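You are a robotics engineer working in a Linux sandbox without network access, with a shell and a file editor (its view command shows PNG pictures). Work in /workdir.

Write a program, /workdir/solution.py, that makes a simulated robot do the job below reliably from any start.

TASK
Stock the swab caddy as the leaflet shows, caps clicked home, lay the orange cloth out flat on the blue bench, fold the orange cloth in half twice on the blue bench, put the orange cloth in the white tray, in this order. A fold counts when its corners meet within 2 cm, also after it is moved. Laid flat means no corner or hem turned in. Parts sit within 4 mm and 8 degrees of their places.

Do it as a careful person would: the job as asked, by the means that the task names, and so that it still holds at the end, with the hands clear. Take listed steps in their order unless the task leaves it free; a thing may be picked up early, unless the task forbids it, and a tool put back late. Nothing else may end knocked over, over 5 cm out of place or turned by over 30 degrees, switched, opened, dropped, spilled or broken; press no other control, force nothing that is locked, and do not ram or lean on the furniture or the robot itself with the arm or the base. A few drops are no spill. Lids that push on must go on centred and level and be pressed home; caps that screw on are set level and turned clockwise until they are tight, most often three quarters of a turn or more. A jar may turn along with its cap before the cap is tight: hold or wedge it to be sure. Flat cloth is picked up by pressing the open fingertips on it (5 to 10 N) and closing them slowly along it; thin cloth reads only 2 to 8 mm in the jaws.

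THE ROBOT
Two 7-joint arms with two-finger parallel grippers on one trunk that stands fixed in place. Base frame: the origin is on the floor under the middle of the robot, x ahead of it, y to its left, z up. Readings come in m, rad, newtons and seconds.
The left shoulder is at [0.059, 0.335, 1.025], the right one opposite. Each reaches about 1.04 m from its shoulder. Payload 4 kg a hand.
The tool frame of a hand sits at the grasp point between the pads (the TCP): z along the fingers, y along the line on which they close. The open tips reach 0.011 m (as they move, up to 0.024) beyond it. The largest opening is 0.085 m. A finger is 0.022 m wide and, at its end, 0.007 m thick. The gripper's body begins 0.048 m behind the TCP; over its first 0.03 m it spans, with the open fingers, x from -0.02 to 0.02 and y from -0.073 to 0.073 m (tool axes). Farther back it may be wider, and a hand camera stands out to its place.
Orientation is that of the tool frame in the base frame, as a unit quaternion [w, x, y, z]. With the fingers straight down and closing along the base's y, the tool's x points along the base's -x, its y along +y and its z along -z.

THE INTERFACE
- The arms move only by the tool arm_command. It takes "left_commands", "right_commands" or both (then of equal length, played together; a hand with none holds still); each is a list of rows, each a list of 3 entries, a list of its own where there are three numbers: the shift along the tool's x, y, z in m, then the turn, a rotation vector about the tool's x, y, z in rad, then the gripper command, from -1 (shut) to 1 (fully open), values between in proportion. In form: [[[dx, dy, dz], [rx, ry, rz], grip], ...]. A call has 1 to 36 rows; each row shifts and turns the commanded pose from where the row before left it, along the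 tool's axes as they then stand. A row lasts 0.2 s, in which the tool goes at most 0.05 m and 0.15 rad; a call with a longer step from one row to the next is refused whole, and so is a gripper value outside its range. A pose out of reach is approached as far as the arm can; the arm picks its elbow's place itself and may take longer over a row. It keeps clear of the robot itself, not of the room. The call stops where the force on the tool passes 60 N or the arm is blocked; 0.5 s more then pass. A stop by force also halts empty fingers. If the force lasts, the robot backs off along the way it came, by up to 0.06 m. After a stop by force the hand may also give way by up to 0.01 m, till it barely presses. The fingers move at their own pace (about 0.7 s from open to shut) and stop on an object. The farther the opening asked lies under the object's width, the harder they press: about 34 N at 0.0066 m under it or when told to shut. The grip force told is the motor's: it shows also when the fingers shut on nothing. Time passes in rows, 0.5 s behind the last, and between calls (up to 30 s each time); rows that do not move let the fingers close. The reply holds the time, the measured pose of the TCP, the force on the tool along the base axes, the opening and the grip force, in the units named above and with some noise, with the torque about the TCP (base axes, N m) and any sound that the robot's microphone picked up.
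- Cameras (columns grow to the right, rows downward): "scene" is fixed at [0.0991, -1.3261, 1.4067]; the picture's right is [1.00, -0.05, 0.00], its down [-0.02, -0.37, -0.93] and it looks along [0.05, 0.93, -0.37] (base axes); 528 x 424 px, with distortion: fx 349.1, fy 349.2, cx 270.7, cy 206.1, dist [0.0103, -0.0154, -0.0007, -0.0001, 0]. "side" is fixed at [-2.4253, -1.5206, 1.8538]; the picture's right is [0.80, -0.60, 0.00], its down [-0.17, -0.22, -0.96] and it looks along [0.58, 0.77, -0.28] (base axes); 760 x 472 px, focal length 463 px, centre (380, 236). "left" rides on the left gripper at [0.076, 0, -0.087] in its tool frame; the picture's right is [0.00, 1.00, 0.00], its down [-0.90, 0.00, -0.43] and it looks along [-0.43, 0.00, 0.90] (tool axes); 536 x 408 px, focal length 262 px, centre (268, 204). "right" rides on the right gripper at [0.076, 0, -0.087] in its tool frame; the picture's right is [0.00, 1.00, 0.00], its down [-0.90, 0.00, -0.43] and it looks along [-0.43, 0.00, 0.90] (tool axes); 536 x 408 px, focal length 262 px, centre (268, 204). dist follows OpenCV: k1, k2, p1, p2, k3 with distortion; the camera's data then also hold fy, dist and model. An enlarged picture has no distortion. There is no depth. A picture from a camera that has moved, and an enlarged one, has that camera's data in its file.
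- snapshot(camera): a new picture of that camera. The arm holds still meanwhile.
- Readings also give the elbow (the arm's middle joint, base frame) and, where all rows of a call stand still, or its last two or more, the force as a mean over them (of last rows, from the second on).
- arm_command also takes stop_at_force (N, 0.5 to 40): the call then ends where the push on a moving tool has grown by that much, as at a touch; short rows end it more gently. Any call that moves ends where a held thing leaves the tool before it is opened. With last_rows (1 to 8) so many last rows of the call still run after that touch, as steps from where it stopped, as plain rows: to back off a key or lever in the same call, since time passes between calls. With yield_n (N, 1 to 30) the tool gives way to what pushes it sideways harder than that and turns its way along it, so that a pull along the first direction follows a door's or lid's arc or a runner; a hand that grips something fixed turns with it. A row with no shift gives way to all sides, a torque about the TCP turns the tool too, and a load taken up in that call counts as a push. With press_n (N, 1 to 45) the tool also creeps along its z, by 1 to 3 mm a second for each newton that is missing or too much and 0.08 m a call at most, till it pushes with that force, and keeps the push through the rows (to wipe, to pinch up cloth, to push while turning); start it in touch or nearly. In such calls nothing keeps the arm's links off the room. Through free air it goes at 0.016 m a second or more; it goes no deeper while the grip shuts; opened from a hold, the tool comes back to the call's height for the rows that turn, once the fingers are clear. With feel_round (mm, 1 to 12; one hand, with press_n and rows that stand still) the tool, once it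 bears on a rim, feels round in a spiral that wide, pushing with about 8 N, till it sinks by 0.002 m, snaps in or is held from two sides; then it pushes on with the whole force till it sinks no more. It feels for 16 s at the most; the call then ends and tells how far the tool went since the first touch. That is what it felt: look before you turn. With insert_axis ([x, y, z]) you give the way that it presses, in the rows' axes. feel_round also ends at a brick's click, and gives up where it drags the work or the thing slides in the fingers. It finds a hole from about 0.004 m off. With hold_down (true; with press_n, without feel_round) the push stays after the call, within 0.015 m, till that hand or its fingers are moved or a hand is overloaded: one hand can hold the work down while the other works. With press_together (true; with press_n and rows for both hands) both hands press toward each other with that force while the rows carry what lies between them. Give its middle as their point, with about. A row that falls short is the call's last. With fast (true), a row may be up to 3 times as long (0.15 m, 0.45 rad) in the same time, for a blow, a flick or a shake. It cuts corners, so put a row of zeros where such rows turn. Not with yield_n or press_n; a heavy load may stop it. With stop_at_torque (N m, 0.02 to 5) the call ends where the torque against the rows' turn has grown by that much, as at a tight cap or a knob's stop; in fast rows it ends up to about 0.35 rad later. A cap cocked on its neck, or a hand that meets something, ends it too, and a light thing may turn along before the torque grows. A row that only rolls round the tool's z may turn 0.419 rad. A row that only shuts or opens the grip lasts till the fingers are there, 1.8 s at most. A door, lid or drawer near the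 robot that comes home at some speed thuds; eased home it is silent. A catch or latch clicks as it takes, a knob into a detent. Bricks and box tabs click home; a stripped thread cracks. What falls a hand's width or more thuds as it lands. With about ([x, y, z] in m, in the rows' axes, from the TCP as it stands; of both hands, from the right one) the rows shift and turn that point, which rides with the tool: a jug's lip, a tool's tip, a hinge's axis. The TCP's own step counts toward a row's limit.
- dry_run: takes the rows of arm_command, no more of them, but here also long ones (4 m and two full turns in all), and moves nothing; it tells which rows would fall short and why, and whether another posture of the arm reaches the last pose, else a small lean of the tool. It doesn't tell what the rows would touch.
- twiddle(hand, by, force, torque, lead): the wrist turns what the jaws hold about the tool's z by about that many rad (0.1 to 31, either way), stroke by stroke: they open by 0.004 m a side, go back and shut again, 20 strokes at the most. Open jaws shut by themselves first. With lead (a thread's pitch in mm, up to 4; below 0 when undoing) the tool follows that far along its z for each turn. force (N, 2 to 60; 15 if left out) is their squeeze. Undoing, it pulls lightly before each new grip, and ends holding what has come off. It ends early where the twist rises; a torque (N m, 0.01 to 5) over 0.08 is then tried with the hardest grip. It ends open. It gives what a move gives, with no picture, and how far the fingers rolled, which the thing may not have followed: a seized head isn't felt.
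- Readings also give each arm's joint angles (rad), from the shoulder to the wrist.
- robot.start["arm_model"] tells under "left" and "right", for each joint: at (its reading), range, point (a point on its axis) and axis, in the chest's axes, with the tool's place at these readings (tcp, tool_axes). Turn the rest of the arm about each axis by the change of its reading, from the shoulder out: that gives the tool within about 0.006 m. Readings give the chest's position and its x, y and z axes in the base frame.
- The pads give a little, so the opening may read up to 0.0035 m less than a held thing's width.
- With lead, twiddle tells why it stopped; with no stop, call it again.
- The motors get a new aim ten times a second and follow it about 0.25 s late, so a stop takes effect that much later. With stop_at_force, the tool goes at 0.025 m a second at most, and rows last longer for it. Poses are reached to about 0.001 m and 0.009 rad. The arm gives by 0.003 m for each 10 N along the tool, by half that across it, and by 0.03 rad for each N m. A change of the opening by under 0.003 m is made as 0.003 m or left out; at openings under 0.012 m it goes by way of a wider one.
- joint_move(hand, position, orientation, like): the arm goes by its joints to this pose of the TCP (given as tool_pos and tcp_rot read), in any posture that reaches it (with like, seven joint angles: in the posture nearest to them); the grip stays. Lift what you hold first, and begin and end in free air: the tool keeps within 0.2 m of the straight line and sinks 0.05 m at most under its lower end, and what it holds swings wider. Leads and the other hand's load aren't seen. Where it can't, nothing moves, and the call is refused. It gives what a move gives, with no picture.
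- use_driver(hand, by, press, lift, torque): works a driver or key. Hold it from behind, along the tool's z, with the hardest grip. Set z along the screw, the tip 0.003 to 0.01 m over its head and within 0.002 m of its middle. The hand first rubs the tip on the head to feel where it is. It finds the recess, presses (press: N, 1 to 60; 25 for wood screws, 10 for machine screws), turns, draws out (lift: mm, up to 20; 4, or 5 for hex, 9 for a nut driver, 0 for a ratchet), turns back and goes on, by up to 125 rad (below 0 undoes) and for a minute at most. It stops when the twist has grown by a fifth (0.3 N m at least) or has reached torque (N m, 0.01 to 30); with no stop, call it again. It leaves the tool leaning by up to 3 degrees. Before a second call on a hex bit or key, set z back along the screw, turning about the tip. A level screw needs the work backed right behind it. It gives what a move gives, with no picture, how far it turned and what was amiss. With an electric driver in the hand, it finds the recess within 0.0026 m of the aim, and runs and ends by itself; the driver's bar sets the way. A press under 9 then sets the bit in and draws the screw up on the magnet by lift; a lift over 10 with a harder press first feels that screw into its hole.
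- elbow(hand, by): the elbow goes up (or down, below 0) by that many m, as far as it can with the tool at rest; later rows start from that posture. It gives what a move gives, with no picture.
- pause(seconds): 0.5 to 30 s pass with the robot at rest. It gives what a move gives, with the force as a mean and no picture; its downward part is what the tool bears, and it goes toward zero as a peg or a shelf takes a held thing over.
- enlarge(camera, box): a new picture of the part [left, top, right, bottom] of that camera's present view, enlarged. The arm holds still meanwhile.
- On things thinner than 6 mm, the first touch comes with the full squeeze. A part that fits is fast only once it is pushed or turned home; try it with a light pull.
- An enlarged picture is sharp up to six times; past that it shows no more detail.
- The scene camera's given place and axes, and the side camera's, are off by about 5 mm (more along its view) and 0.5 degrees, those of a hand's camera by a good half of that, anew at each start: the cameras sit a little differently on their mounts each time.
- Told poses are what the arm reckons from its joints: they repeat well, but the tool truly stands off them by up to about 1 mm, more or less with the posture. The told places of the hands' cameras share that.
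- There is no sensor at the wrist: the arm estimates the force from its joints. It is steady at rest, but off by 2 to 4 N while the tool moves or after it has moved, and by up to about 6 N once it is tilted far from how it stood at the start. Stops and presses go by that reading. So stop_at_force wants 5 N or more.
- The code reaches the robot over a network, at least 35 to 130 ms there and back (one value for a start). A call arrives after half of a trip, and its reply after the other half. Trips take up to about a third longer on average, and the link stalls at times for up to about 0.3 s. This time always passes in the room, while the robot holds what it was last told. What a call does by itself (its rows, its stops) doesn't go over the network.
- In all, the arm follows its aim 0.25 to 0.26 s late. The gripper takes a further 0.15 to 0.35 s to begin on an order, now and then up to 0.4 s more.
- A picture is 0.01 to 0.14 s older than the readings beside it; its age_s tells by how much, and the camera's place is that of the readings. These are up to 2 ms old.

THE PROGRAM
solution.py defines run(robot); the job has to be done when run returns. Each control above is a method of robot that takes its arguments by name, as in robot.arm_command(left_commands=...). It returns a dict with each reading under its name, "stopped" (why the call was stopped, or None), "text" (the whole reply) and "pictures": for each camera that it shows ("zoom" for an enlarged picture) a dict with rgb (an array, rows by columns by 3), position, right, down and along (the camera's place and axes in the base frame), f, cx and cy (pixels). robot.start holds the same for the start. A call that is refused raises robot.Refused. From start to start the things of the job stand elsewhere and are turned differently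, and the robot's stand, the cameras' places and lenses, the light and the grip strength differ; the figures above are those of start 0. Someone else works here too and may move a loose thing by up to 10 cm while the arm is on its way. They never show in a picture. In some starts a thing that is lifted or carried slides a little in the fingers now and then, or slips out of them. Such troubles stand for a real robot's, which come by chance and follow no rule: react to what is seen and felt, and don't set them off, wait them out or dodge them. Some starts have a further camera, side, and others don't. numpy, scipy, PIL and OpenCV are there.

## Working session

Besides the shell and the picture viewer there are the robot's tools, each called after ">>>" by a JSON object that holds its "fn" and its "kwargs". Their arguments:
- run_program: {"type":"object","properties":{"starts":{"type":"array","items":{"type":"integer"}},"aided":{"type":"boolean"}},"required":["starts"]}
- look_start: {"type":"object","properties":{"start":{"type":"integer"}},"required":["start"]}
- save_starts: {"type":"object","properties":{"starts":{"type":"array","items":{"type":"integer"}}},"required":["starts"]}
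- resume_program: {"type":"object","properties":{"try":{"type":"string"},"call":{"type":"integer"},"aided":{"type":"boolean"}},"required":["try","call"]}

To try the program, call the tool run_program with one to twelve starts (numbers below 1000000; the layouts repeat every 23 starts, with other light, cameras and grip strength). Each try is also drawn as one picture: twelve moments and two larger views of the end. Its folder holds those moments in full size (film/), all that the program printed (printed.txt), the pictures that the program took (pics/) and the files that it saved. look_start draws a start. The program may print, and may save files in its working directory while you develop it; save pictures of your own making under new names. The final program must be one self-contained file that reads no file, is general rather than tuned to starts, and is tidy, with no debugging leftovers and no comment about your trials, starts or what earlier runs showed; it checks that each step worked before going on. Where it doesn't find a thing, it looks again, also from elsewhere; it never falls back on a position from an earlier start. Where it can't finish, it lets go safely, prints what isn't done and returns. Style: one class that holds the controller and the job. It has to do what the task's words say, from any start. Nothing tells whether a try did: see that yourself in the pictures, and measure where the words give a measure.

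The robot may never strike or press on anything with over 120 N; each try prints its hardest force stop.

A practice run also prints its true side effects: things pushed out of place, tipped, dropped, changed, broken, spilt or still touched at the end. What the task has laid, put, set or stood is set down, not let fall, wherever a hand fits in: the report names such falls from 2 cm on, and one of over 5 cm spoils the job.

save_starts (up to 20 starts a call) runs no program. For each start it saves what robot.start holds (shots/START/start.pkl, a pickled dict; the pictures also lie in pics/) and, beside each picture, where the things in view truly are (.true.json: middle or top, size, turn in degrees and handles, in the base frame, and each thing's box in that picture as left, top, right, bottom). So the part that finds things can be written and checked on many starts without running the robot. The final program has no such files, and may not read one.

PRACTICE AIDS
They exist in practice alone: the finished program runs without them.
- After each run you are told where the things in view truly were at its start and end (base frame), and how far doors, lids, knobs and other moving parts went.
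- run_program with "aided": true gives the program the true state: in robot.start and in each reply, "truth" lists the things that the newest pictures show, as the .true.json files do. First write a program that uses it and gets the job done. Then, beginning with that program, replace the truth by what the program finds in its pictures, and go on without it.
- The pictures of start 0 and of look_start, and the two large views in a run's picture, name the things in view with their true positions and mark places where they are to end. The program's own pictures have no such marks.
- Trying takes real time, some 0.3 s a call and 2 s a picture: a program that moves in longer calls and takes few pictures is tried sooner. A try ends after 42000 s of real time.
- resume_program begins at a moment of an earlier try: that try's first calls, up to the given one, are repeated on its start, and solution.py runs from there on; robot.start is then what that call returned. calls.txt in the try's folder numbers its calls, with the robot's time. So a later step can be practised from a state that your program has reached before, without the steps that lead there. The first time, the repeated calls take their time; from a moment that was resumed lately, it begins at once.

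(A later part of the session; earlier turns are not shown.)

>>> {"fn": "run_program", "kwargs": {"starts": [212,213,214,215,216,217,218,219,220,221,222,223], "aided": false}}

```text
start 212: the program ran to its end; ended at 1040 s after 640 calls; force stops 0; side effects: none; picture: runs/084_start212/film.png
truly, at the start (base frame, m): alcohol spray middle [0.685, 0.375, 0.799], turned -90.0 degrees; swab tube middle [0.6, 0.375, 0.785], turned -90.0 degrees; swab tube middle [0.6, 0.325, 0.785], turned -90.0 degrees; inspection torch middle [0.685, 0.25, 0.79], turned -90.0 degrees; die brush middle [0.689, 0.19, 0.754], turned -90.0 degrees; test strip vial middle [0.733, 0.33, 0.776], turned -90.0 degrees; spray cap middle [0.685, 0.312, 0.762], turned -90.0 degrees; test swab middle [0.6, 0.257, 0.786], turned -90.0 degrees; test swab middle [0.603, 0.204, 0.786], turned -90.0 degrees; orange cloth middle [0.745, -0.082, 0.76], its own corners [[0.823, -0.037, 0.741], [0.801, -0.12, 0.741], [0.777, -0.111, 0.785], [0.708, 0.019, 0.741]], 24% lying open; blue bench top [0.81, 0.05, 0.74], turned -90.0 degrees; white tray top [0.718, -0.308, 0.744], turned -70.0 degrees
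truly, at the end (base frame, m): alcohol spray middle [0.81, 0.357, 0.805], turned -90.0 degrees; swab tube middle [0.824, 0.305, 0.791], turned -90.0 degrees; swab tube middle [0.825, 0.259, 0.791], turned -92.0 degrees; inspection torch middle [0.826, 0.213, 0.796], turned -90.0 degrees; die brush middle [0.789, 0.236, 0.804], turned -89.0 degrees; test strip vial middle [0.789, 0.282, 0.782], turned -90.0 degrees; spray cap middle [0.81, 0.357, 0.847], turned -91.0 degrees; test swab middle [0.824, 0.305, 0.811], turned -91.0 degrees; test swab middle [0.825, 0.259, 0.811], turned -92.0 degrees; orange cloth middle [0.715, -0.312, 0.748], its own corners [[0.66, -0.392, 0.745], [0.659, -0.391, 0.746], [0.664, -0.393, 0.747], [0.669, -0.394, 0.75]], 26% lying open; blue bench top [0.81, 0.05, 0.74], turned -90.0 degrees; white tray top [0.718, -0.308, 0.744], turned -70.0 degrees; caddy board middle [0.71, 0.288, 0.769], turned -90.0 degrees; cloth tray middle [0.718, -0.308, 0.752], turned -70.0 degrees; swab caddy middle [0.811, 0.289, 0.765], turned -90.0 degrees
truly, parts that move: pink mailer left inner wall turns from 90 (shut) to 0 (open) degrees: 0 at the start, 0 to 0 on the way, 0 at the end; pink mailer left front ear turns from 90 (shut) to 0 (open) degrees: -0 at the start, -0 to -0 on the way, -0 at the end; pink mailer left outer wall turns from 90 (shut) to 0 (open) degrees: -0 at the start, -0 to -0 on the way, -0 at the end; pink mailer front wall turns from 90 (shut) to 0 (open) degrees: 0 at the start, 0 to 0 on the way, 0 at the end; pink mailer right front ear turns from 90 (shut) to 0 (open) degrees: -0 at the start, -0 to -0 on the way, -0 at the end

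start 213: the program ran to its end; ended at 1081 s after 667 calls; force stops 0; side effects: none; picture: runs/084_start213/film.png
truly, at the start (base frame, m): alcohol spray middle [0.685, 0.375, 0.799], turned -90.0 degrees; swab tube middle [0.6, 0.375, 0.785], turned -90.0 degrees; swab tube middle [0.6, 0.325, 0.785], turned -90.0 degrees; inspection torch middle [0.685, 0.25, 0.79], turned -90.0 degrees; die brush middle [0.689, 0.19, 0.754], turned -90.0 degrees; test strip vial middle [0.733, 0.33, 0.776], turned -90.0 degrees; spray cap middle [0.685, 0.312, 0.762], turned -90.0 degrees; test swab middle [0.6, 0.257, 0.786], turned -90.0 degrees; test swab middle [0.603, 0.204, 0.786], turned -90.0 degrees; orange cloth middle [0.745, -0.082, 0.76], its own corners [[0.823, -0.037, 0.741], [0.801, -0.12, 0.741], [0.777, -0.111, 0.785], [0.708, 0.019, 0.741]], 24% lying open; blue bench top [0.81, 0.05, 0.74], turned -90.0 degrees; white tray top [0.724, -0.369, 0.744], turned -74.0 degrees; cloth tray middle [0.724, -0.369, 0.752], turned -74.0 degrees
truly, at the end (base frame, m): alcohol spray middle [0.809, 0.358, 0.805], turned -89.0 degrees; swab tube middle [0.823, 0.306, 0.791], turned -90.0 degrees; swab tube middle [0.822, 0.259, 0.791], turned -92.0 degrees; inspection torch middle [0.822, 0.214, 0.796], turned -89.0 degrees; die brush middle [0.787, 0.237, 0.804], turned -90.0 degrees; test strip vial middle [0.787, 0.283, 0.782], turned -89.0 degrees; spray cap middle [0.809, 0.358, 0.847], turned -89.0 degrees; test swab middle [0.823, 0.306, 0.811], turned -92.0 degrees; test swab middle [0.822, 0.259, 0.811], turned -91.0 degrees; orange cloth middle [0.722, -0.377, 0.748], its own corners [[0.655, -0.45, 0.745], [0.658, -0.448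, 0.747], [0.658, -0.447, 0.748], [0.659, -0.447, 0.752]], 26% lying open; blue bench top [0.81, 0.05, 0.74], turned -90.0 degrees; white tray top [0.724, -0.369, 0.744], turned -74.0 degrees; caddy board middle [0.71, 0.288, 0.769], turned -89.0 degrees; cloth tray middle [0.724, -0.369, 0.752], turned -74.0 degrees; swab caddy middle [0.809, 0.289, 0.765], turned -90.0 degrees
truly, parts that move: pink mailer left inner wall turns from 90 (shut) to 0 (open) degrees: 0 at the start, 0 to 0 on the way, 0 at the end; pink mailer left outer wall turns from 90 (shut) to 0 (open) degrees: -0 at the start, -0 to -0 on the way, -0 at the end; pink mailer front wall turns from 90 (shut) to 0 (open) degrees: 0 at the start, 0 to 0 on the way, 0 at the end; pink mailer right outer wall turns from 90 (shut) to 0 (open) degrees: -0 at the start, -0 to -0 on the way, -0 at the end; pink mailer back wall turns from 90 (shut) to 0 (open) degrees: -0 at the start, -0 to -0 on the way, -0 at the end

start 214: the program ran to its end; ended at 881 s after 571 calls; force stops 0; side effects: none; picture: runs/084_start214/film.png
truly, at the start (base frame, m): alcohol spray middle [0.685, 0.375, 0.799], turned -90.0 degrees; swab tube middle [0.6, 0.375, 0.785], turned -90.0 degrees; swab tube middle [0.6, 0.325, 0.785], turned -90.0 degrees; inspection torch middle [0.685, 0.25, 0.79], turned -90.0 degrees; die brush middle [0.689, 0.19, 0.754], turned -90.0 degrees; test strip vial middle [0.733, 0.33, 0.776], turned -90.0 degrees; spray cap middle [0.685, 0.312, 0.762], turned -90.0 degrees; test swab middle [0.6, 0.257, 0.786], turned -90.0 degrees; test swab middle [0.603, 0.204, 0.786], turned -90.0 degrees; orange cloth middle [0.744, -0.082, 0.761], its own corners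 [[0.823, -0.037, 0.741], [0.801, -0.122, 0.741], [0.766, -0.117, 0.79], [0.71, 0.017, 0.744]], 22% lying open; blue bench top [0.81, 0.05, 0.74], turned -90.0 degrees; white tray top [0.764, -0.3, 0.744], turned -129.0 degrees; caddy board middle [0.71, 0.29, 0.769], turned -90.0 degrees; swab caddy middle [0.81, 0.29, 0.765], turned -90.0 degrees
truly, at the end (base frame, m): alcohol spray middle [0.809, 0.356, 0.805], turned -89.0 degrees; inspection torch middle [0.823, 0.213, 0.796], turned -89.0 degrees; die brush middle [0.787, 0.236, 0.805], turned -90.0 degrees; test strip vial middle [0.788, 0.282, 0.782], turned -89.0 degrees; orange cloth middle [0.769, -0.309, 0.751], its own corners [[0.681, -0.336, 0.749], [0.682, -0.336, 0.747], [0.682, -0.34, 0.747], [0.684, -0.341, 0.745]], 23% lying open; blue bench top [0.81, 0.05, 0.74], turned -90.0 degrees; white tray top [0.764, -0.3, 0.744], turned -129.0 degrees; caddy board middle [0.71, 0.288, 0.769], turned -89.0 degrees; cloth tray middle [0.764, -0.3, 0.752], turned -129.0 degrees; swab caddy middle [0.809, 0.289, 0.765], turned -90.0 degrees
truly, parts that move: pink mailer left inner wall turns from 90 (shut) to 0 (open) degrees: 0 at the start, 0 to 0 on the way, 0 at the end; pink mailer left front ear turns from 90 (shut) to 0 (open) degrees: -0 at the start, -0 to -0 on the way, -0 at the end; pink mailer left outer wall turns from 90 (shut) to 0 (open) degrees: -0 at the start, -0 to -0 on the way, -0 at the end; pink mailer front wall turns from 90 (shut) to 0 (open) degrees: 0 at the start, 0 to 0 on the way, 0 at the end; pink mailer right front ear turns from 90 (shut) to 0 (open) degrees: -0 at the start, -0 to -0 on the way, -0 at the end; sanitiser spray trigger turns from 0 (shut) to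 20 (open) degrees: -0 at the start, -0 to -0 on the way, -0 at the end

start 215: the program ran to its end; ended at 1022 s after 632 calls; force stops 0; side effects: none; picture: runs/084_start215/film.png
truly, at the start (base frame, m): alcohol spray middle [0.685, 0.375, 0.799], turned -90.0 degrees; swab tube middle [0.6, 0.375, 0.785], turned -90.0 degrees; swab tube middle [0.6, 0.325, 0.785], turned -90.0 degrees; inspection torch middle [0.685, 0.25, 0.79], turned -90.0 degrees; die brush middle [0.689, 0.19, 0.754], turned -90.0 degrees; test strip vial middle [0.733, 0.33, 0.776], turned -90.0 degrees; spray cap middle [0.685, 0.312, 0.762], turned -90.0 degrees; test swab middle [0.6, 0.257, 0.786], turned -90.0 degrees; test swab middle [0.603, 0.204, 0.786], turned -90.0 degrees; orange cloth middle [0.745, -0.082, 0.76], its own corners [[0.823, -0.037, 0.741], [0.801, -0.12, 0.741], [0.777, -0.111, 0.785], [0.708, 0.019, 0.741]], 24% lying open; blue bench top [0.81, 0.05, 0.74], turned -90.0 degrees; white tray top [0.74, -0.351, 0.744], turned -75.0 degrees; cloth tray middle [0.74, -0.351, 0.752], turned -75.0 degrees
truly, at the end (base frame, m): alcohol spray middle [0.808, 0.357, 0.805], turned -90.0 degrees; swab tube middle [0.822, 0.305, 0.791], turned -89.0 degrees; swab tube middle [0.823, 0.259, 0.791], turned -89.0 degrees; inspection torch middle [0.823, 0.213, 0.796], turned -89.0 degrees; die brush middle [0.786, 0.236, 0.804], turned -89.0 degrees; test strip vial middle [0.788, 0.281, 0.782], turned -89.0 degrees; spray cap middle [0.808, 0.357, 0.847], turned -89.0 degrees; orange cloth middle [0.736, -0.362, 0.75], its own corners [[0.694, -0.442, 0.745], [0.691, -0.441, 0.745], [0.69, -0.439, 0.747], [0.689, -0.44, 0.75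]], 24% lying open; blue bench top [0.81, 0.05, 0.74], turned -90.0 degrees; white tray top [0.74, -0.351, 0.744], turned -75.0 degrees; caddy board middle [0.71, 0.287, 0.769], turned -89.0 degrees; cloth tray middle [0.74, -0.351, 0.752], turned -75.0 degrees; swab caddy middle [0.809, 0.289, 0.765], turned -90.0 degrees
truly, parts that move: pink mailer front wall turns from 90 (shut) to 0 (open) degrees: 0 at the start, 0 to 0 on the way, 0 at the end

start 216: the program ran to its end; ended at 986 s after 631 calls; force stops 0; side effects: none; picture: runs/084_start216/film.png
truly, at the start (base frame, m): alcohol spray middle [0.685, 0.375, 0.799], turned -90.0 degrees; swab tube middle [0.6, 0.375, 0.785], turned -90.0 degrees; swab tube middle [0.6, 0.325, 0.785], turned -90.0 degrees; inspection torch middle [0.685, 0.25, 0.79], turned -90.0 degrees; die brush middle [0.689, 0.19, 0.754], turned -90.0 degrees; test strip vial middle [0.733, 0.33, 0.776], turned -90.0 degrees; spray cap middle [0.685, 0.312, 0.762], turned -90.0 degrees; test swab middle [0.599, 0.258, 0.786], turned -90.0 degrees; test swab middle [0.602, 0.204, 0.786], turned -90.0 degrees; orange cloth middle [0.745, -0.081, 0.76], its own corners [[0.823, -0.037, 0.741], [0.801, -0.12, 0.741], [0.777, -0.111, 0.785], [0.708, 0.019, 0.741]], 24% lying open; blue bench top [0.81, 0.05, 0.74], turned -90.0 degrees; white tray top [0.728, -0.435, 0.744], turned -91.0 degrees; caddy board middle [0.71, 0.29, 0.769], turned -90.0 degrees; swab caddy middle [0.81, 0.29, 0.765], turned -90.0 degrees
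truly, at the end (base frame, m): alcohol spray middle [0.809, 0.356, 0.805], turned -90.0 degrees; swab tube middle [0.823, 0.305, 0.791], turned -89.0 degrees; swab tube middle [0.824, 0.259, 0.791], turned -90.0 degrees; inspection torch middle [0.825, 0.214, 0.796], turned -90.0 degrees; die brush middle [0.789, 0.235, 0.804], turned -89.0 degrees; test strip vial middle [0.789, 0.281, 0.782], turned -90.0 degrees; spray cap middle [0.809, 0.356, 0.847], turned -94.0 degrees; test swab middle [0.823, 0.305, 0.811], turned -116.0 degrees; test swab middle [0.824, 0.259, 0.811], turned -92.0 degrees; orange cloth middle [0.719, -0.443, 0.748], its own corners [[0.634, -0.498, 0.745], [0.64, -0.499, 0.747], [0.64, -0.497, 0.748], [0.642, -0.497, 0.752]], 26% lying open; blue bench top [0.81, 0.05, 0.74], turned -90.0 degrees; white tray top [0.728, -0.435, 0.744], turned -91.0 degrees; caddy board middle [0.71, 0.288, 0.769], turned -89.0 degrees; cloth tray middle [0.728, -0.435, 0.752], turned -91.0 degrees; swab caddy middle [0.81, 0.289, 0.765], turned -89.0 degrees
truly, parts that move: pink mailer front wall turns from 90 (shut) to 0 (open) degrees: 0 at the start, 0 to 0 on the way, 0 at the end

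start 217: the program ran to its end; ended at 978 s after 633 calls; force stops 0; side effects: none; picture: runs/084_start217/film.png
truly, at the start (base frame, m): alcohol spray middle [0.685, 0.375, 0.799], turned -90.0 degrees; swab tube middle [0.6, 0.375, 0.785], turned -90.0 degrees; swab tube middle [0.6, 0.325, 0.785], turned -90.0 degrees; inspection torch middle [0.685, 0.25, 0.79], turned -90.0 degrees; die brush middle [0.689, 0.19, 0.754], turned -90.0 degrees; test strip vial middle [0.733, 0.33, 0.776], turned -90.0 degrees; spray cap middle [0.685, 0.312, 0.762], turned -90.0 degrees; test swab middle [0.6, 0.257, 0.786], turned -90.0 degrees; test swab middle [0.603, 0.204, 0.786], turned -90.0 degrees; orange cloth middle [0.745, -0.082, 0.76], its own corners [[0.823, -0.037, 0.741], [0.801, -0.12, 0.741], [0.777, -0.111, 0.785], [0.708, 0.019, 0.741]], 24% lying open; blue bench top [0.81, 0.05, 0.74], turned -90.0 degrees; white tray top [0.675, -0.37, 0.744], turned -81.0 degrees; cloth tray middle [0.675, -0.37, 0.752], turned -81.0 degrees
truly, at the end (base frame, m): alcohol spray middle [0.809, 0.357, 0.805], turned -90.0 degrees; swab tube middle [0.824, 0.305, 0.791], turned -88.0 degrees; swab tube middle [0.824, 0.259, 0.791], turned -88.0 degrees; inspection torch middle [0.825, 0.214, 0.796], turned -90.0 degrees; die brush middle [0.789, 0.235, 0.804], turned -89.0 degrees; test strip vial middle [0.789, 0.282, 0.782], turned -90.0 degrees; spray cap middle [0.809, 0.357, 0.847], turned -89.0 degrees; test swab middle [0.824, 0.305, 0.811], turned -90.0 degrees; test swab middle [0.824, 0.259, 0.811], turned -89.0 degrees; orange cloth middle [0.675, -0.377, 0.748], its own corners [[0.6, -0.443, 0.745], [0.6, -0.438,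 0.747], [0.605, -0.441, 0.747], [0.605, -0.441, 0.752]], 26% lying open; blue bench top [0.81, 0.05, 0.74], turned -90.0 degrees; white tray top [0.675, -0.37, 0.744], turned -81.0 degrees; cloth tray middle [0.675, -0.37, 0.752], turned -81.0 degrees; caddy board middle [0.71, 0.288, 0.769], turned -89.0 degrees; swab caddy middle [0.81, 0.289, 0.765], turned -89.0 degrees
truly, parts that move: pink mailer front wall turns from 90 (shut) to 0 (open) degrees: 0 at the start, 0 to 0 on the way, 0 at the end; pink mailer right front ear turns from 90 (shut) to 0 (open) degrees: -0 at the start, -0 to -0 on the way, -0 at the end; pink mailer right outer wall turns from 90 (shut) to 0 (open) degrees: -0 at the start, -0 to -0 on the way, -0 at the end

start 218: the program ran to its end; ended at 1020 s after 652 calls; force stops 0; side effects: none; picture: runs/084_start218/film.png
truly, at the start (base frame, m): alcohol spray middle [0.685, 0.375, 0.799], turned -90.0 degrees; swab tube middle [0.6, 0.325, 0.785], turned -90.0 degrees; inspection torch middle [0.685, 0.25, 0.79], turned -90.0 degrees; die brush middle [0.689, 0.19, 0.754], turned -90.0 degrees; test strip vial middle [0.733, 0.33, 0.776], turned -90.0 degrees; spray cap middle [0.685, 0.312, 0.762], turned -90.0 degrees; test swab middle [0.6, 0.257, 0.786], turned -90.0 degrees; test swab middle [0.603, 0.204, 0.786], turned -90.0 degrees; orange cloth middle [0.745, -0.082, 0.76], its own corners [[0.823, -0.037, 0.741], [0.801, -0.12, 0.741], [0.777, -0.111, 0.785], [0.708, 0.019, 0.741]], 24% lying open; blue bench top [0.81, 0.05, 0.74], turned -90.0 degrees; white tray top [0.741, -0.379, 0.744], turned -114.0 degrees
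truly, at the end (base frame, m): alcohol spray middle [0.811, 0.357, 0.805], turned -91.0 degrees; inspection torch middle [0.824, 0.214, 0.796], turned -89.0 degrees; die brush middle [0.789, 0.237, 0.804], turned -90.0 degrees; test strip vial middle [0.79, 0.283, 0.782], turned -89.0 degrees; orange cloth middle [0.74, -0.383, 0.75], its own corners [[0.656, -0.423, 0.746], [0.655, -0.419, 0.746], [0.657, -0.425, 0.749], [0.657, -0.427, 0.756]], 25% lying open; blue bench top [0.81, 0.05, 0.74], turned -90.0 degrees; white tray top [0.741, -0.379, 0.744], turned -114.0 degrees; caddy board middle [0.71, 0.288, 0.769], turned -89.0 degrees; cloth tray middle [0.741, -0.379, 0.752], turned -114.0 degrees; swab caddy middle [0.811, 0.289, 0.765], turned -90.0 degrees
truly, parts that move: pink mailer left inner wall turns from 90 (shut) to 0 (open) degrees: 0 at the start, 0 to 0 on the way, 0 at the end; pink mailer right front ear turns from 90 (shut) to 0 (open) degrees: -0 at the start, -0 to -0 on the way, -0 at the end; pink mailer right outer wall turns from 90 (shut) to 0 (open) degrees: -0 at the start, -0 to -0 on the way, -0 at the end; sanitiser spray trigger turns from 0 (shut) to 20 (open) degrees: -0 at the start, -0 to -0 on the way, -0 at the end

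start 219: the program ran to its end; ended at 1021 s after 633 calls; force stops 0; side effects: none; picture: runs/084_start219/film.png
truly, at the start (base frame, m): alcohol spray middle [0.685, 0.375, 0.799], turned -90.0 degrees; swab tube middle [0.6, 0.375, 0.785], turned -90.0 degrees; swab tube middle [0.6, 0.325, 0.785], turned -90.0 degrees; inspection torch middle [0.685, 0.25, 0.79], turned -90.0 degrees; die brush middle [0.689, 0.19, 0.754], turned -90.0 degrees; test strip vial middle [0.733, 0.33, 0.776], turned -90.0 degrees; spray cap middle [0.685, 0.312, 0.762], turned -90.0 degrees; test swab middle [0.599, 0.258, 0.786], turned -90.0 degrees; test swab middle [0.602, 0.204, 0.786], turned -90.0 degrees; orange cloth middle [0.745, -0.081, 0.76], its own corners [[0.823, -0.037, 0.741], [0.801, -0.12, 0.741], [0.777, -0.111, 0.785], [0.708, 0.019, 0.741]], 24% lying open; blue bench top [0.81, 0.05, 0.74], turned -90.0 degrees; white tray top [0.697, -0.401, 0.744], turned -66.0 degrees; caddy board middle [0.71, 0.29, 0.769], turned -90.0 degrees; swab caddy middle [0.81, 0.29, 0.765], turned -90.0 degrees
truly, at the end (base frame, m): alcohol spray middle [0.808, 0.357, 0.805], turned -88.0 degrees; inspection torch middle [0.825, 0.214, 0.796], turned -89.0 degrees; die brush middle [0.788, 0.236, 0.804], turned -89.0 degrees; test strip vial middle [0.79, 0.282, 0.782], turned -90.0 degrees; orange cloth middle [0.7, -0.412, 0.748], its own corners [[0.642, -0.493, 0.745], [0.645, -0.494, 0.746], [0.65, -0.493, 0.748], [0.657, -0.496, 0.751]], 26% lying open; blue bench top [0.81, 0.05, 0.74], turned -90.0 degrees; white tray top [0.697, -0.401, 0.744], turned -66.0 degrees; caddy board middle [0.71, 0.287, 0.769], turned -89.0 degrees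; cloth tray middle [0.697, -0.401, 0.752], turned -66.0 degrees; swab caddy middle [0.81, 0.289, 0.765], turned -89.0 degrees
truly, parts that move: pink mailer left inner wall turns from 90 (shut) to 0 (open) degrees: 0 at the start, 0 to 0 on the way, 0 at the end; pink mailer left outer wall turns from 90 (shut) to 0 (open) degrees: -0 at the start, -0 to -0 on the way, -0 at the end; pink mailer front wall turns from 90 (shut) to 0 (open) degrees: 0 at the start, 0 to 0 on the way, 0 at the end; pink mailer right front ear turns from 90 (shut) to 0 (open) degrees: -0 at the start, -0 to -0 on the way, -0 at the end; pink mailer right outer wall turns from 90 (shut) to 0 (open) degrees: -0 at the start, -0 to -0 on the way, -0 at the end; pink mailer back wall turns from 90 (shut) to 0 (open) degrees: -0 at the start, -0 to -0 on the way, -0 at the end; pink mailer lid turns from 90 (shut) to 0 (open) degrees: -0 at the start, -0 to -0 on the way, -0 at the end

start 220: the program ran to its end; ended at 1092 s after 714 calls; force stops 0; side effects: none; picture: runs/084_start220/film.png
truly, at the start (base frame, m): alcohol spray middle [0.685, 0.375, 0.799], turned -90.0 degrees; inspection torch middle [0.685, 0.25, 0.79], turned -90.0 degrees; die brush middle [0.689, 0.19, 0.754], turned -90.0 degrees; test strip vial middle [0.733, 0.33, 0.776], turned -90.0 degrees; spray cap middle [0.685, 0.312, 0.762], turned -90.0 degrees; test swab middle [0.6, 0.257, 0.786], turned -90.0 degrees; test swab middle [0.603, 0.204, 0.786], turned -90.0 degrees; orange cloth middle [0.745, -0.082, 0.76], its own corners [[0.823, -0.037, 0.741], [0.801, -0.12, 0.741], [0.777, -0.111, 0.785], [0.708, 0.019, 0.741]], 24% lying open; blue bench top [0.81, 0.05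, 0.74], turned -90.0 degrees; white tray top [0.664, -0.369, 0.744], turned -94.0 degrees
truly, at the end (base frame, m): alcohol spray middle [0.809, 0.357, 0.805], turned -85.0 degrees; inspection torch middle [0.824, 0.213, 0.796], turned -90.0 degrees; die brush middle [0.788, 0.235, 0.805], turned -90.0 degrees; test strip vial middle [0.789, 0.282, 0.782], turned -76.0 degrees; orange cloth middle [0.665, -0.374, 0.748], its own corners [[0.578, -0.424, 0.745], [0.58, -0.423, 0.747], [0.584, -0.425, 0.748], [0.585, -0.426, 0.75]], 26% lying open; blue bench top [0.81, 0.05, 0.74], turned -90.0 degrees; white tray top [0.664, -0.369, 0.744], turned -94.0 degrees; cloth tray middle [0.664, -0.369, 0.752], turned -94.0 degrees; caddy board middle [0.71, 0.287, 0.769], turned -89.0 degrees; swab caddy middle [0.81, 0.289, 0.765], turned -89.0 degrees
truly, parts that move: pink mailer left inner wall turns from 90 (shut) to 0 (open) degrees: 0 at the start, 0 to 0 on the way, 0 at the end; pink mailer left outer wall turns from 90 (shut) to 0 (open) degrees: -0 at the start, -0 to -0 on the way, -0 at the end; pink mailer front wall turns from 90 (shut) to 0 (open) degrees: 0 at the start, 0 to 0 on the way, 0 at the end; pink mailer right outer wall turns from 90 (shut) to 0 (open) degrees: -0 at the start, -0 to -0 on the way, -0 at the end

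start 221: the program ran to its end; ended at 992 s after 650 calls; force stops 0; side effects: none; picture: runs/084_start221/film.png
truly, at the start (base frame, m): alcohol spray middle [0.685, 0.375, 0.799], turned -90.0 degrees; swab tube middle [0.6, 0.375, 0.785], turned -90.0 degrees; swab tube middle [0.6, 0.325, 0.785], turned -90.0 degrees; inspection torch middle [0.685, 0.25, 0.79], turned -90.0 degrees; die brush middle [0.689, 0.19, 0.754], turned -90.0 degrees; test strip vial middle [0.733, 0.33, 0.776], turned -90.0 degrees; spray cap middle [0.685, 0.312, 0.762], turned -90.0 degrees; test swab middle [0.6, 0.257, 0.786], turned -90.0 degrees; test swab middle [0.603, 0.204, 0.786], turned -90.0 degrees; orange cloth middle [0.745, -0.082, 0.76], its own corners [[0.823, -0.037, 0.741], [0.801, -0.12, 0.741], [0.777, -0.111, 0.785], [0.708, 0.019, 0.741]], 24% lying open; blue bench top [0.81, 0.05, 0.74], turned -90.0 degrees; white tray top [0.718, -0.321, 0.744], turned -79.0 degrees; caddy board middle [0.71, 0.29, 0.769], turned -90.0 degrees; cloth tray middle [0.718, -0.321, 0.752], turned -79.0 degrees
truly, at the end (base frame, m): alcohol spray middle [0.809, 0.357, 0.805], turned -88.0 degrees; swab tube middle [0.824, 0.259, 0.791], turned -91.0 degrees; inspection torch middle [0.824, 0.214, 0.796], turned -90.0 degrees; die brush middle [0.789, 0.236, 0.804], turned -89.0 degrees; test strip vial middle [0.789, 0.282, 0.782], turned -88.0 degrees; orange cloth middle [0.713, -0.326, 0.748], its own corners [[0.646, -0.399, 0.745], [0.644, -0.395, 0.747], [0.651, -0.398, 0.748], [0.653, -0.401, 0.754]], 27% lying open; blue bench top [0.81, 0.05, 0.74], turned -90.0 degrees; white tray top [0.718, -0.321, 0.744], turned -79.0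 degrees; caddy board middle [0.71, 0.288, 0.769], turned -89.0 degrees; cloth tray middle [0.718, -0.321, 0.752], turned -79.0 degrees; swab caddy middle [0.81, 0.289, 0.765], turned -89.0 degrees
truly, parts that move: pink mailer front wall turns from 90 (shut) to 0 (open) degrees: 0 at the start, 0 to 0 on the way, 0 at the end; pink mailer back wall turns from 90 (shut) to 0 (open) degrees: -0 at the start, -0 to -0 on the way, -0 at the end; pink mailer right front ear turns from 90 (shut) to 0 (open) degrees: -0 at the start, -0 to -0 on the way, -0 at the end; pink mailer right outer wall turns from 90 (shut) to 0 (open) degrees: -0 at the start, -0 to -0 on the way, -0 at the end

start 222: the program ran to its end; ended at 1002 s after 639 calls; force stops 0; side effects: none; picture: runs/084_start222/film.png
truly, at the start (base frame, m): alcohol spray middle [0.685, 0.375, 0.799], turned -90.0 degrees; swab tube middle [0.6, 0.375, 0.785], turned -90.0 degrees; swab tube middle [0.6, 0.325, 0.785], turned -90.0 degrees; inspection torch middle [0.685, 0.25, 0.79], turned -90.0 degrees; die brush middle [0.689, 0.19, 0.754], turned -90.0 degrees; test strip vial middle [0.733, 0.33, 0.776], turned -90.0 degrees; spray cap middle [0.685, 0.312, 0.762], turned -90.0 degrees; test swab middle [0.6, 0.257, 0.786], turned -90.0 degrees; test swab middle [0.603, 0.204, 0.786], turned -90.0 degrees; orange cloth middle [0.745, -0.082, 0.76], its own corners [[0.823, -0.037, 0.741], [0.801, -0.12, 0.741], [0.777, -0.111, 0.785], [0.708, 0.019, 0.741]], 24% lying open; blue bench top [0.81, 0.05, 0.74], turned -90.0 degrees; white tray top [0.76, -0.388, 0.744], turned -104.0 degrees; cloth tray middle [0.76, -0.388, 0.752], turned -104.0 degrees
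truly, at the end (base frame, m): alcohol spray middle [0.809, 0.357, 0.805], turned -89.0 degrees; inspection torch middle [0.825, 0.213, 0.796], turned -90.0 degrees; die brush middle [0.788, 0.235, 0.805], turned -90.0 degrees; test strip vial middle [0.789, 0.281, 0.782], turned -89.0 degrees; spray cap middle [0.809, 0.357, 0.847], turned -89.0 degrees; test swab middle [0.823, 0.305, 0.811], turned -91.0 degrees; test swab middle [0.824, 0.259, 0.811], turned -92.0 degrees; orange cloth middle [0.75, -0.39, 0.748], its own corners [[0.657, -0.422, 0.745], [0.658, -0.417, 0.746], [0.66, -0.415, 0.748], [0.66, -0.414, 0.75]], 26% lying open; blue bench top [0.81, 0.05, 0.74], turned -90.0 degrees; white tray top [0.76, -0.388, 0.744], turned -104.0 degrees; caddy board middle [0.71, 0.288, 0.769], turned -90.0 degrees; cloth tray middle [0.76, -0.388, 0.752], turned -104.0 degrees; swab caddy middle [0.81, 0.289, 0.765], turned -90.0 degrees
truly, parts that move: sanitiser spray trigger turns from 0 (shut) to 20 (open) degrees: -0 at the start, -0 to -0 on the way, -0 at the end

start 223: the program ran to its end; ended at 1033 s after 643 calls; force stops 0; side effects: none; picture: runs/084_start223/film.png
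truly, at the start (base frame, m): alcohol spray middle [0.685, 0.375, 0.799], turned -90.0 degrees; swab tube middle [0.6, 0.375, 0.785], turned -90.0 degrees; swab tube middle [0.6, 0.325, 0.785], turned -90.0 degrees; inspection torch middle [0.685, 0.25, 0.79], turned -90.0 degrees; die brush middle [0.689, 0.19, 0.754], turned -90.0 degrees; test strip vial middle [0.733, 0.33, 0.776], turned -90.0 degrees; spray cap middle [0.685, 0.312, 0.762], turned -90.0 degrees; test swab middle [0.6, 0.257, 0.786], turned -90.0 degrees; test swab middle [0.603, 0.204, 0.786], turned -90.0 degrees; orange cloth middle [0.745, -0.082, 0.76], its own corners [[0.823, -0.037, 0.741], [0.801, -0.12, 0.741], [0.777, -0.111, 0.785], [0.708, 0.019, 0.741]], 24% lying open; blue bench top [0.81, 0.05, 0.74], turned -90.0 degrees; white tray top [0.704, -0.366, 0.744], turned -114.0 degrees
truly, at the end (base frame, m): alcohol spray middle [0.809, 0.357, 0.805], turned -89.0 degrees; inspection torch middle [0.825, 0.213, 0.796], turned -89.0 degrees; die brush middle [0.788, 0.236, 0.804], turned -90.0 degrees; test strip vial middle [0.789, 0.281, 0.782], turned -89.0 degrees; orange cloth middle [0.715, -0.372, 0.75], its own corners [[0.63, -0.414, 0.745], [0.627, -0.407, 0.747], [0.636, -0.416, 0.748], [0.634, -0.414, 0.75]], 26% lying open; blue bench top [0.81, 0.05, 0.74], turned -90.0 degrees; white tray top [0.704, -0.366, 0.744], turned -114.0 degrees; caddy board middle [0.71, 0.288, 0.769], turned -90.0 degrees; cloth tray middle [0.704, -0.366, 0.752], turned -114.0 degrees; swab caddy middle [0.81, 0.289, 0.765], turned -90.0 degrees
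truly, parts that move: pink mailer left inner wall turns from 90 (shut) to 0 (open) degrees: 0 at the start, 0 to 0 on the way, 0 at the end; pink mailer left outer wall turns from 90 (shut) to 0 (open) degrees: -0 at the start, -0 to -0 on the way, -0 at the end; pink mailer front wall turns from 90 (shut) to 0 (open) degrees: 0 at the start, 0 to 0 on the way, 0 at the end; pink mailer right outer wall turns from 90 (shut) to 0 (open) degrees: -0 at the start, -0 to -0 on the way, -0 at the end; pink mailer back wall turns from 90 (shut) to 0 (open) degrees: -0 at the start, -0 to -0 on the way, -0 at the end
```

```bash
cd /workdir; cmp solution.py old/solution_084.py && echo same; cat chk.py; echo -----; cat chk2.py; wc -c runs/084_*/printed.txt; ls runs/084_start212; head -5 runs/084_start212/calls.txt | cut -c1-200
```

```text
same
from tl import *
import json
def pic(f):
    j=json.load(open(f[:-4]+'.json')); j['rgb']=cv2.imread(f)[...,::-1].copy(); return view_of(j,np.zeros(6))
def plan(v,c,half,z,n=200):
    t=np.linspace(half,-half,n); P=at_height(grid(t+c[0],t+c[1]),z); return np.uint8(np.nan_to_num(sample(v,v.rgb,P))).reshape(n,n,3)
ims=[]
for d in sorted(sum([glob.glob(f'runs/{r}*') for r in sys.argv[1:]],[])):
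    fs=sorted(glob.glob(d+'/pics/*.png'),key=lambda f:int(f.split('/')[-1].split('_')[0]))
    ov=[]
    for f in fs:
        if not f.endswith('right.png'): continue
        v=pic(f)
        if v.position[2]>1.15 and abs(v.position[1]+0.03)<0.02 and v.position[0]>0.6:
            o=outline_of(v,hide_caddy(v,orange_mask(v.rgb)),0.742)
            if o is not None: ov.append((f,v,o))
    st=[next((k for k in range(3) if has_shape(o,k)),-1) for f,v,o in ov]
    print(d[5:],''.join('.' if s<0 else str(s) for s in st),end=' ')
    v=ov[-1][1]; c=np.int32(project(v,[0.8,0.29,0.81])); im=cv2.resize(v.rgb[max(c[1]-45,0):c[1]+45,max(c[0]-45,0):c[0]+45],(200,200),interpolation=cv2.INTER_CUBIC)
    ims.append(label(im,d.split('start')[1]))
    for k,half in ((0,0.18),(1,0.18),(2,0.11)):
        idx=[i for i,s in enumerate(st[:-1]) if s==k]
        if not idx: ims.append(np.zeros((200,200,3),np.uint8)); continue
        f,v,o=ov[idx[-1]]; b=fit_corners(o); print(np.int32(1000*length(b-np.roll(b,-1,0))),'gap',int(1000*gaps_to(o,b).max()),end=' ')
        ims.append(plan(v,centre_of(o),half,0.742))
    print()
sheet(ims,8,1)
-----
from tl import *
import json
def pic(f):
    j=json.load(open(f[:-4]+'.json')); j['rgb']=cv2.imread(f)[...,::-1].copy(); return view_of(j,np.zeros(6))
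ims=[]; ims2=[]
for d in sorted(sum([glob.glob(f'runs/{r}*') for r in sys.argv[1:]],[])):
    fs=sorted(glob.glob(d+'/pics/*.png'),key=lambda f:int(f.split('/')[-1].split('_')[0])); last=None; sv=[]
    for f in fs:
        j=json.load(open(f[:-4]+'.json'))
        if f.endswith('right.png') and j['position'][2]>1.15 and j['position'][0]>0.6 and sv: break
        if f.endswith('left.png') and j['position'][0]>0.7: last=f
        if f.endswith('zoom.png') and j['position'][2]>1.08 and j['f']<450: sv.append(f)
    last=pic(last); c=np.int32(project(last,[0.81,0.33,0.84])); x=np.clip(c[0]-130,0,276); y=np.clip(c[1]-80,0,200)
    ims.append(label(last.rgb[y:y+190,x:x+260],d.split('start')[1]))
    for f in sv[3::3]: ims2.append(label(cv2.resize(pic(f).rgb[:330,80:-80],(260,228),interpolation=cv2.INTER_AREA),d.split('start')[1]+' '+f.split('/')[-1][:3]))
sheet(ims+ims2,6,1)
0 runs/084_start212/printed.txt
0 runs/084_start213/printed.txt
0 runs/084_start214/printed.txt
0 runs/084_start215/printed.txt
0 runs/084_start216/printed.txt
0 runs/084_start217/printed.txt
0 runs/084_start218/printed.txt
0 runs/084_start219/printed.txt
0 runs/084_start220/printed.txt
0 runs/084_start221/printed.txt
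0 runs/084_start222/printed.txt
0 runs/084_start223/printed.txt
0 total
calls.txt
film
film.png
pics
printed.txt
solution.py
1 8.7 s joint_move
2 17.1 s joint_move
3 19.3 s arm_command
4 20.4 s pause
5 20.5 s snapshot
```

```bash
cd /workdir && python3 chk.py 084 && cp v/m.png v/a.png && python3 chk2.py 084 && cp v/m.png v/b.png
```

```text
084_start212 ......01122 [296 298 295 296] gap 4 [145 300 147 297] gap 2 [152 149 147 149] gap 3 
084_start213 ......01122 [294 293 289 291] gap 3 [145 294 142 294] gap 1 [146 149 146 144] gap 3 
084_start214 ....0112. [291 293 285 291] gap 5 [144 289 145 297] gap 3 [148 147 146 146] gap 2 
084_start215 ......0112. [297 298 295 297] gap 3 [145 299 147 299] gap 1 [152 150 148 147] gap 3 
084_start216 ......0112. [294 296 294 294] gap 3 [143 297 148 298] gap 3 [145 146 148 146] gap 2 
084_start217 ......01122 [295 295 292 295] gap 3 [143 295 147 298] gap 2 [147 150 149 149] gap 2 
084_start218 ......0112. [295 297 294 295] gap 3 [145 295 145 297] gap 2 [150 150 147 146] gap 4 
084_start219 ......01122 [292 292 290 294] gap 4 [144 291 146 294] gap 2 [150 146 147 146] gap 3 
084_start220 ......0112. [297 299 294 298] gap 2 [146 301 147 301] gap 2 [152 150 151 150] gap 3 
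084_start221 ......01122 [297 294 292 297] gap 3 [145 297 147 299] gap 2 [151 150 149 148] gap 3 
084_start222 ......01122 [294 294 292 295] gap 2 [145 296 148 298] gap 2 [154 150 148 148] gap 5 
084_start223 ......0112. [295 296 293 295] gap 3 [144 297 146 297] gap 2 [148 150 148 150] gap 7 
```

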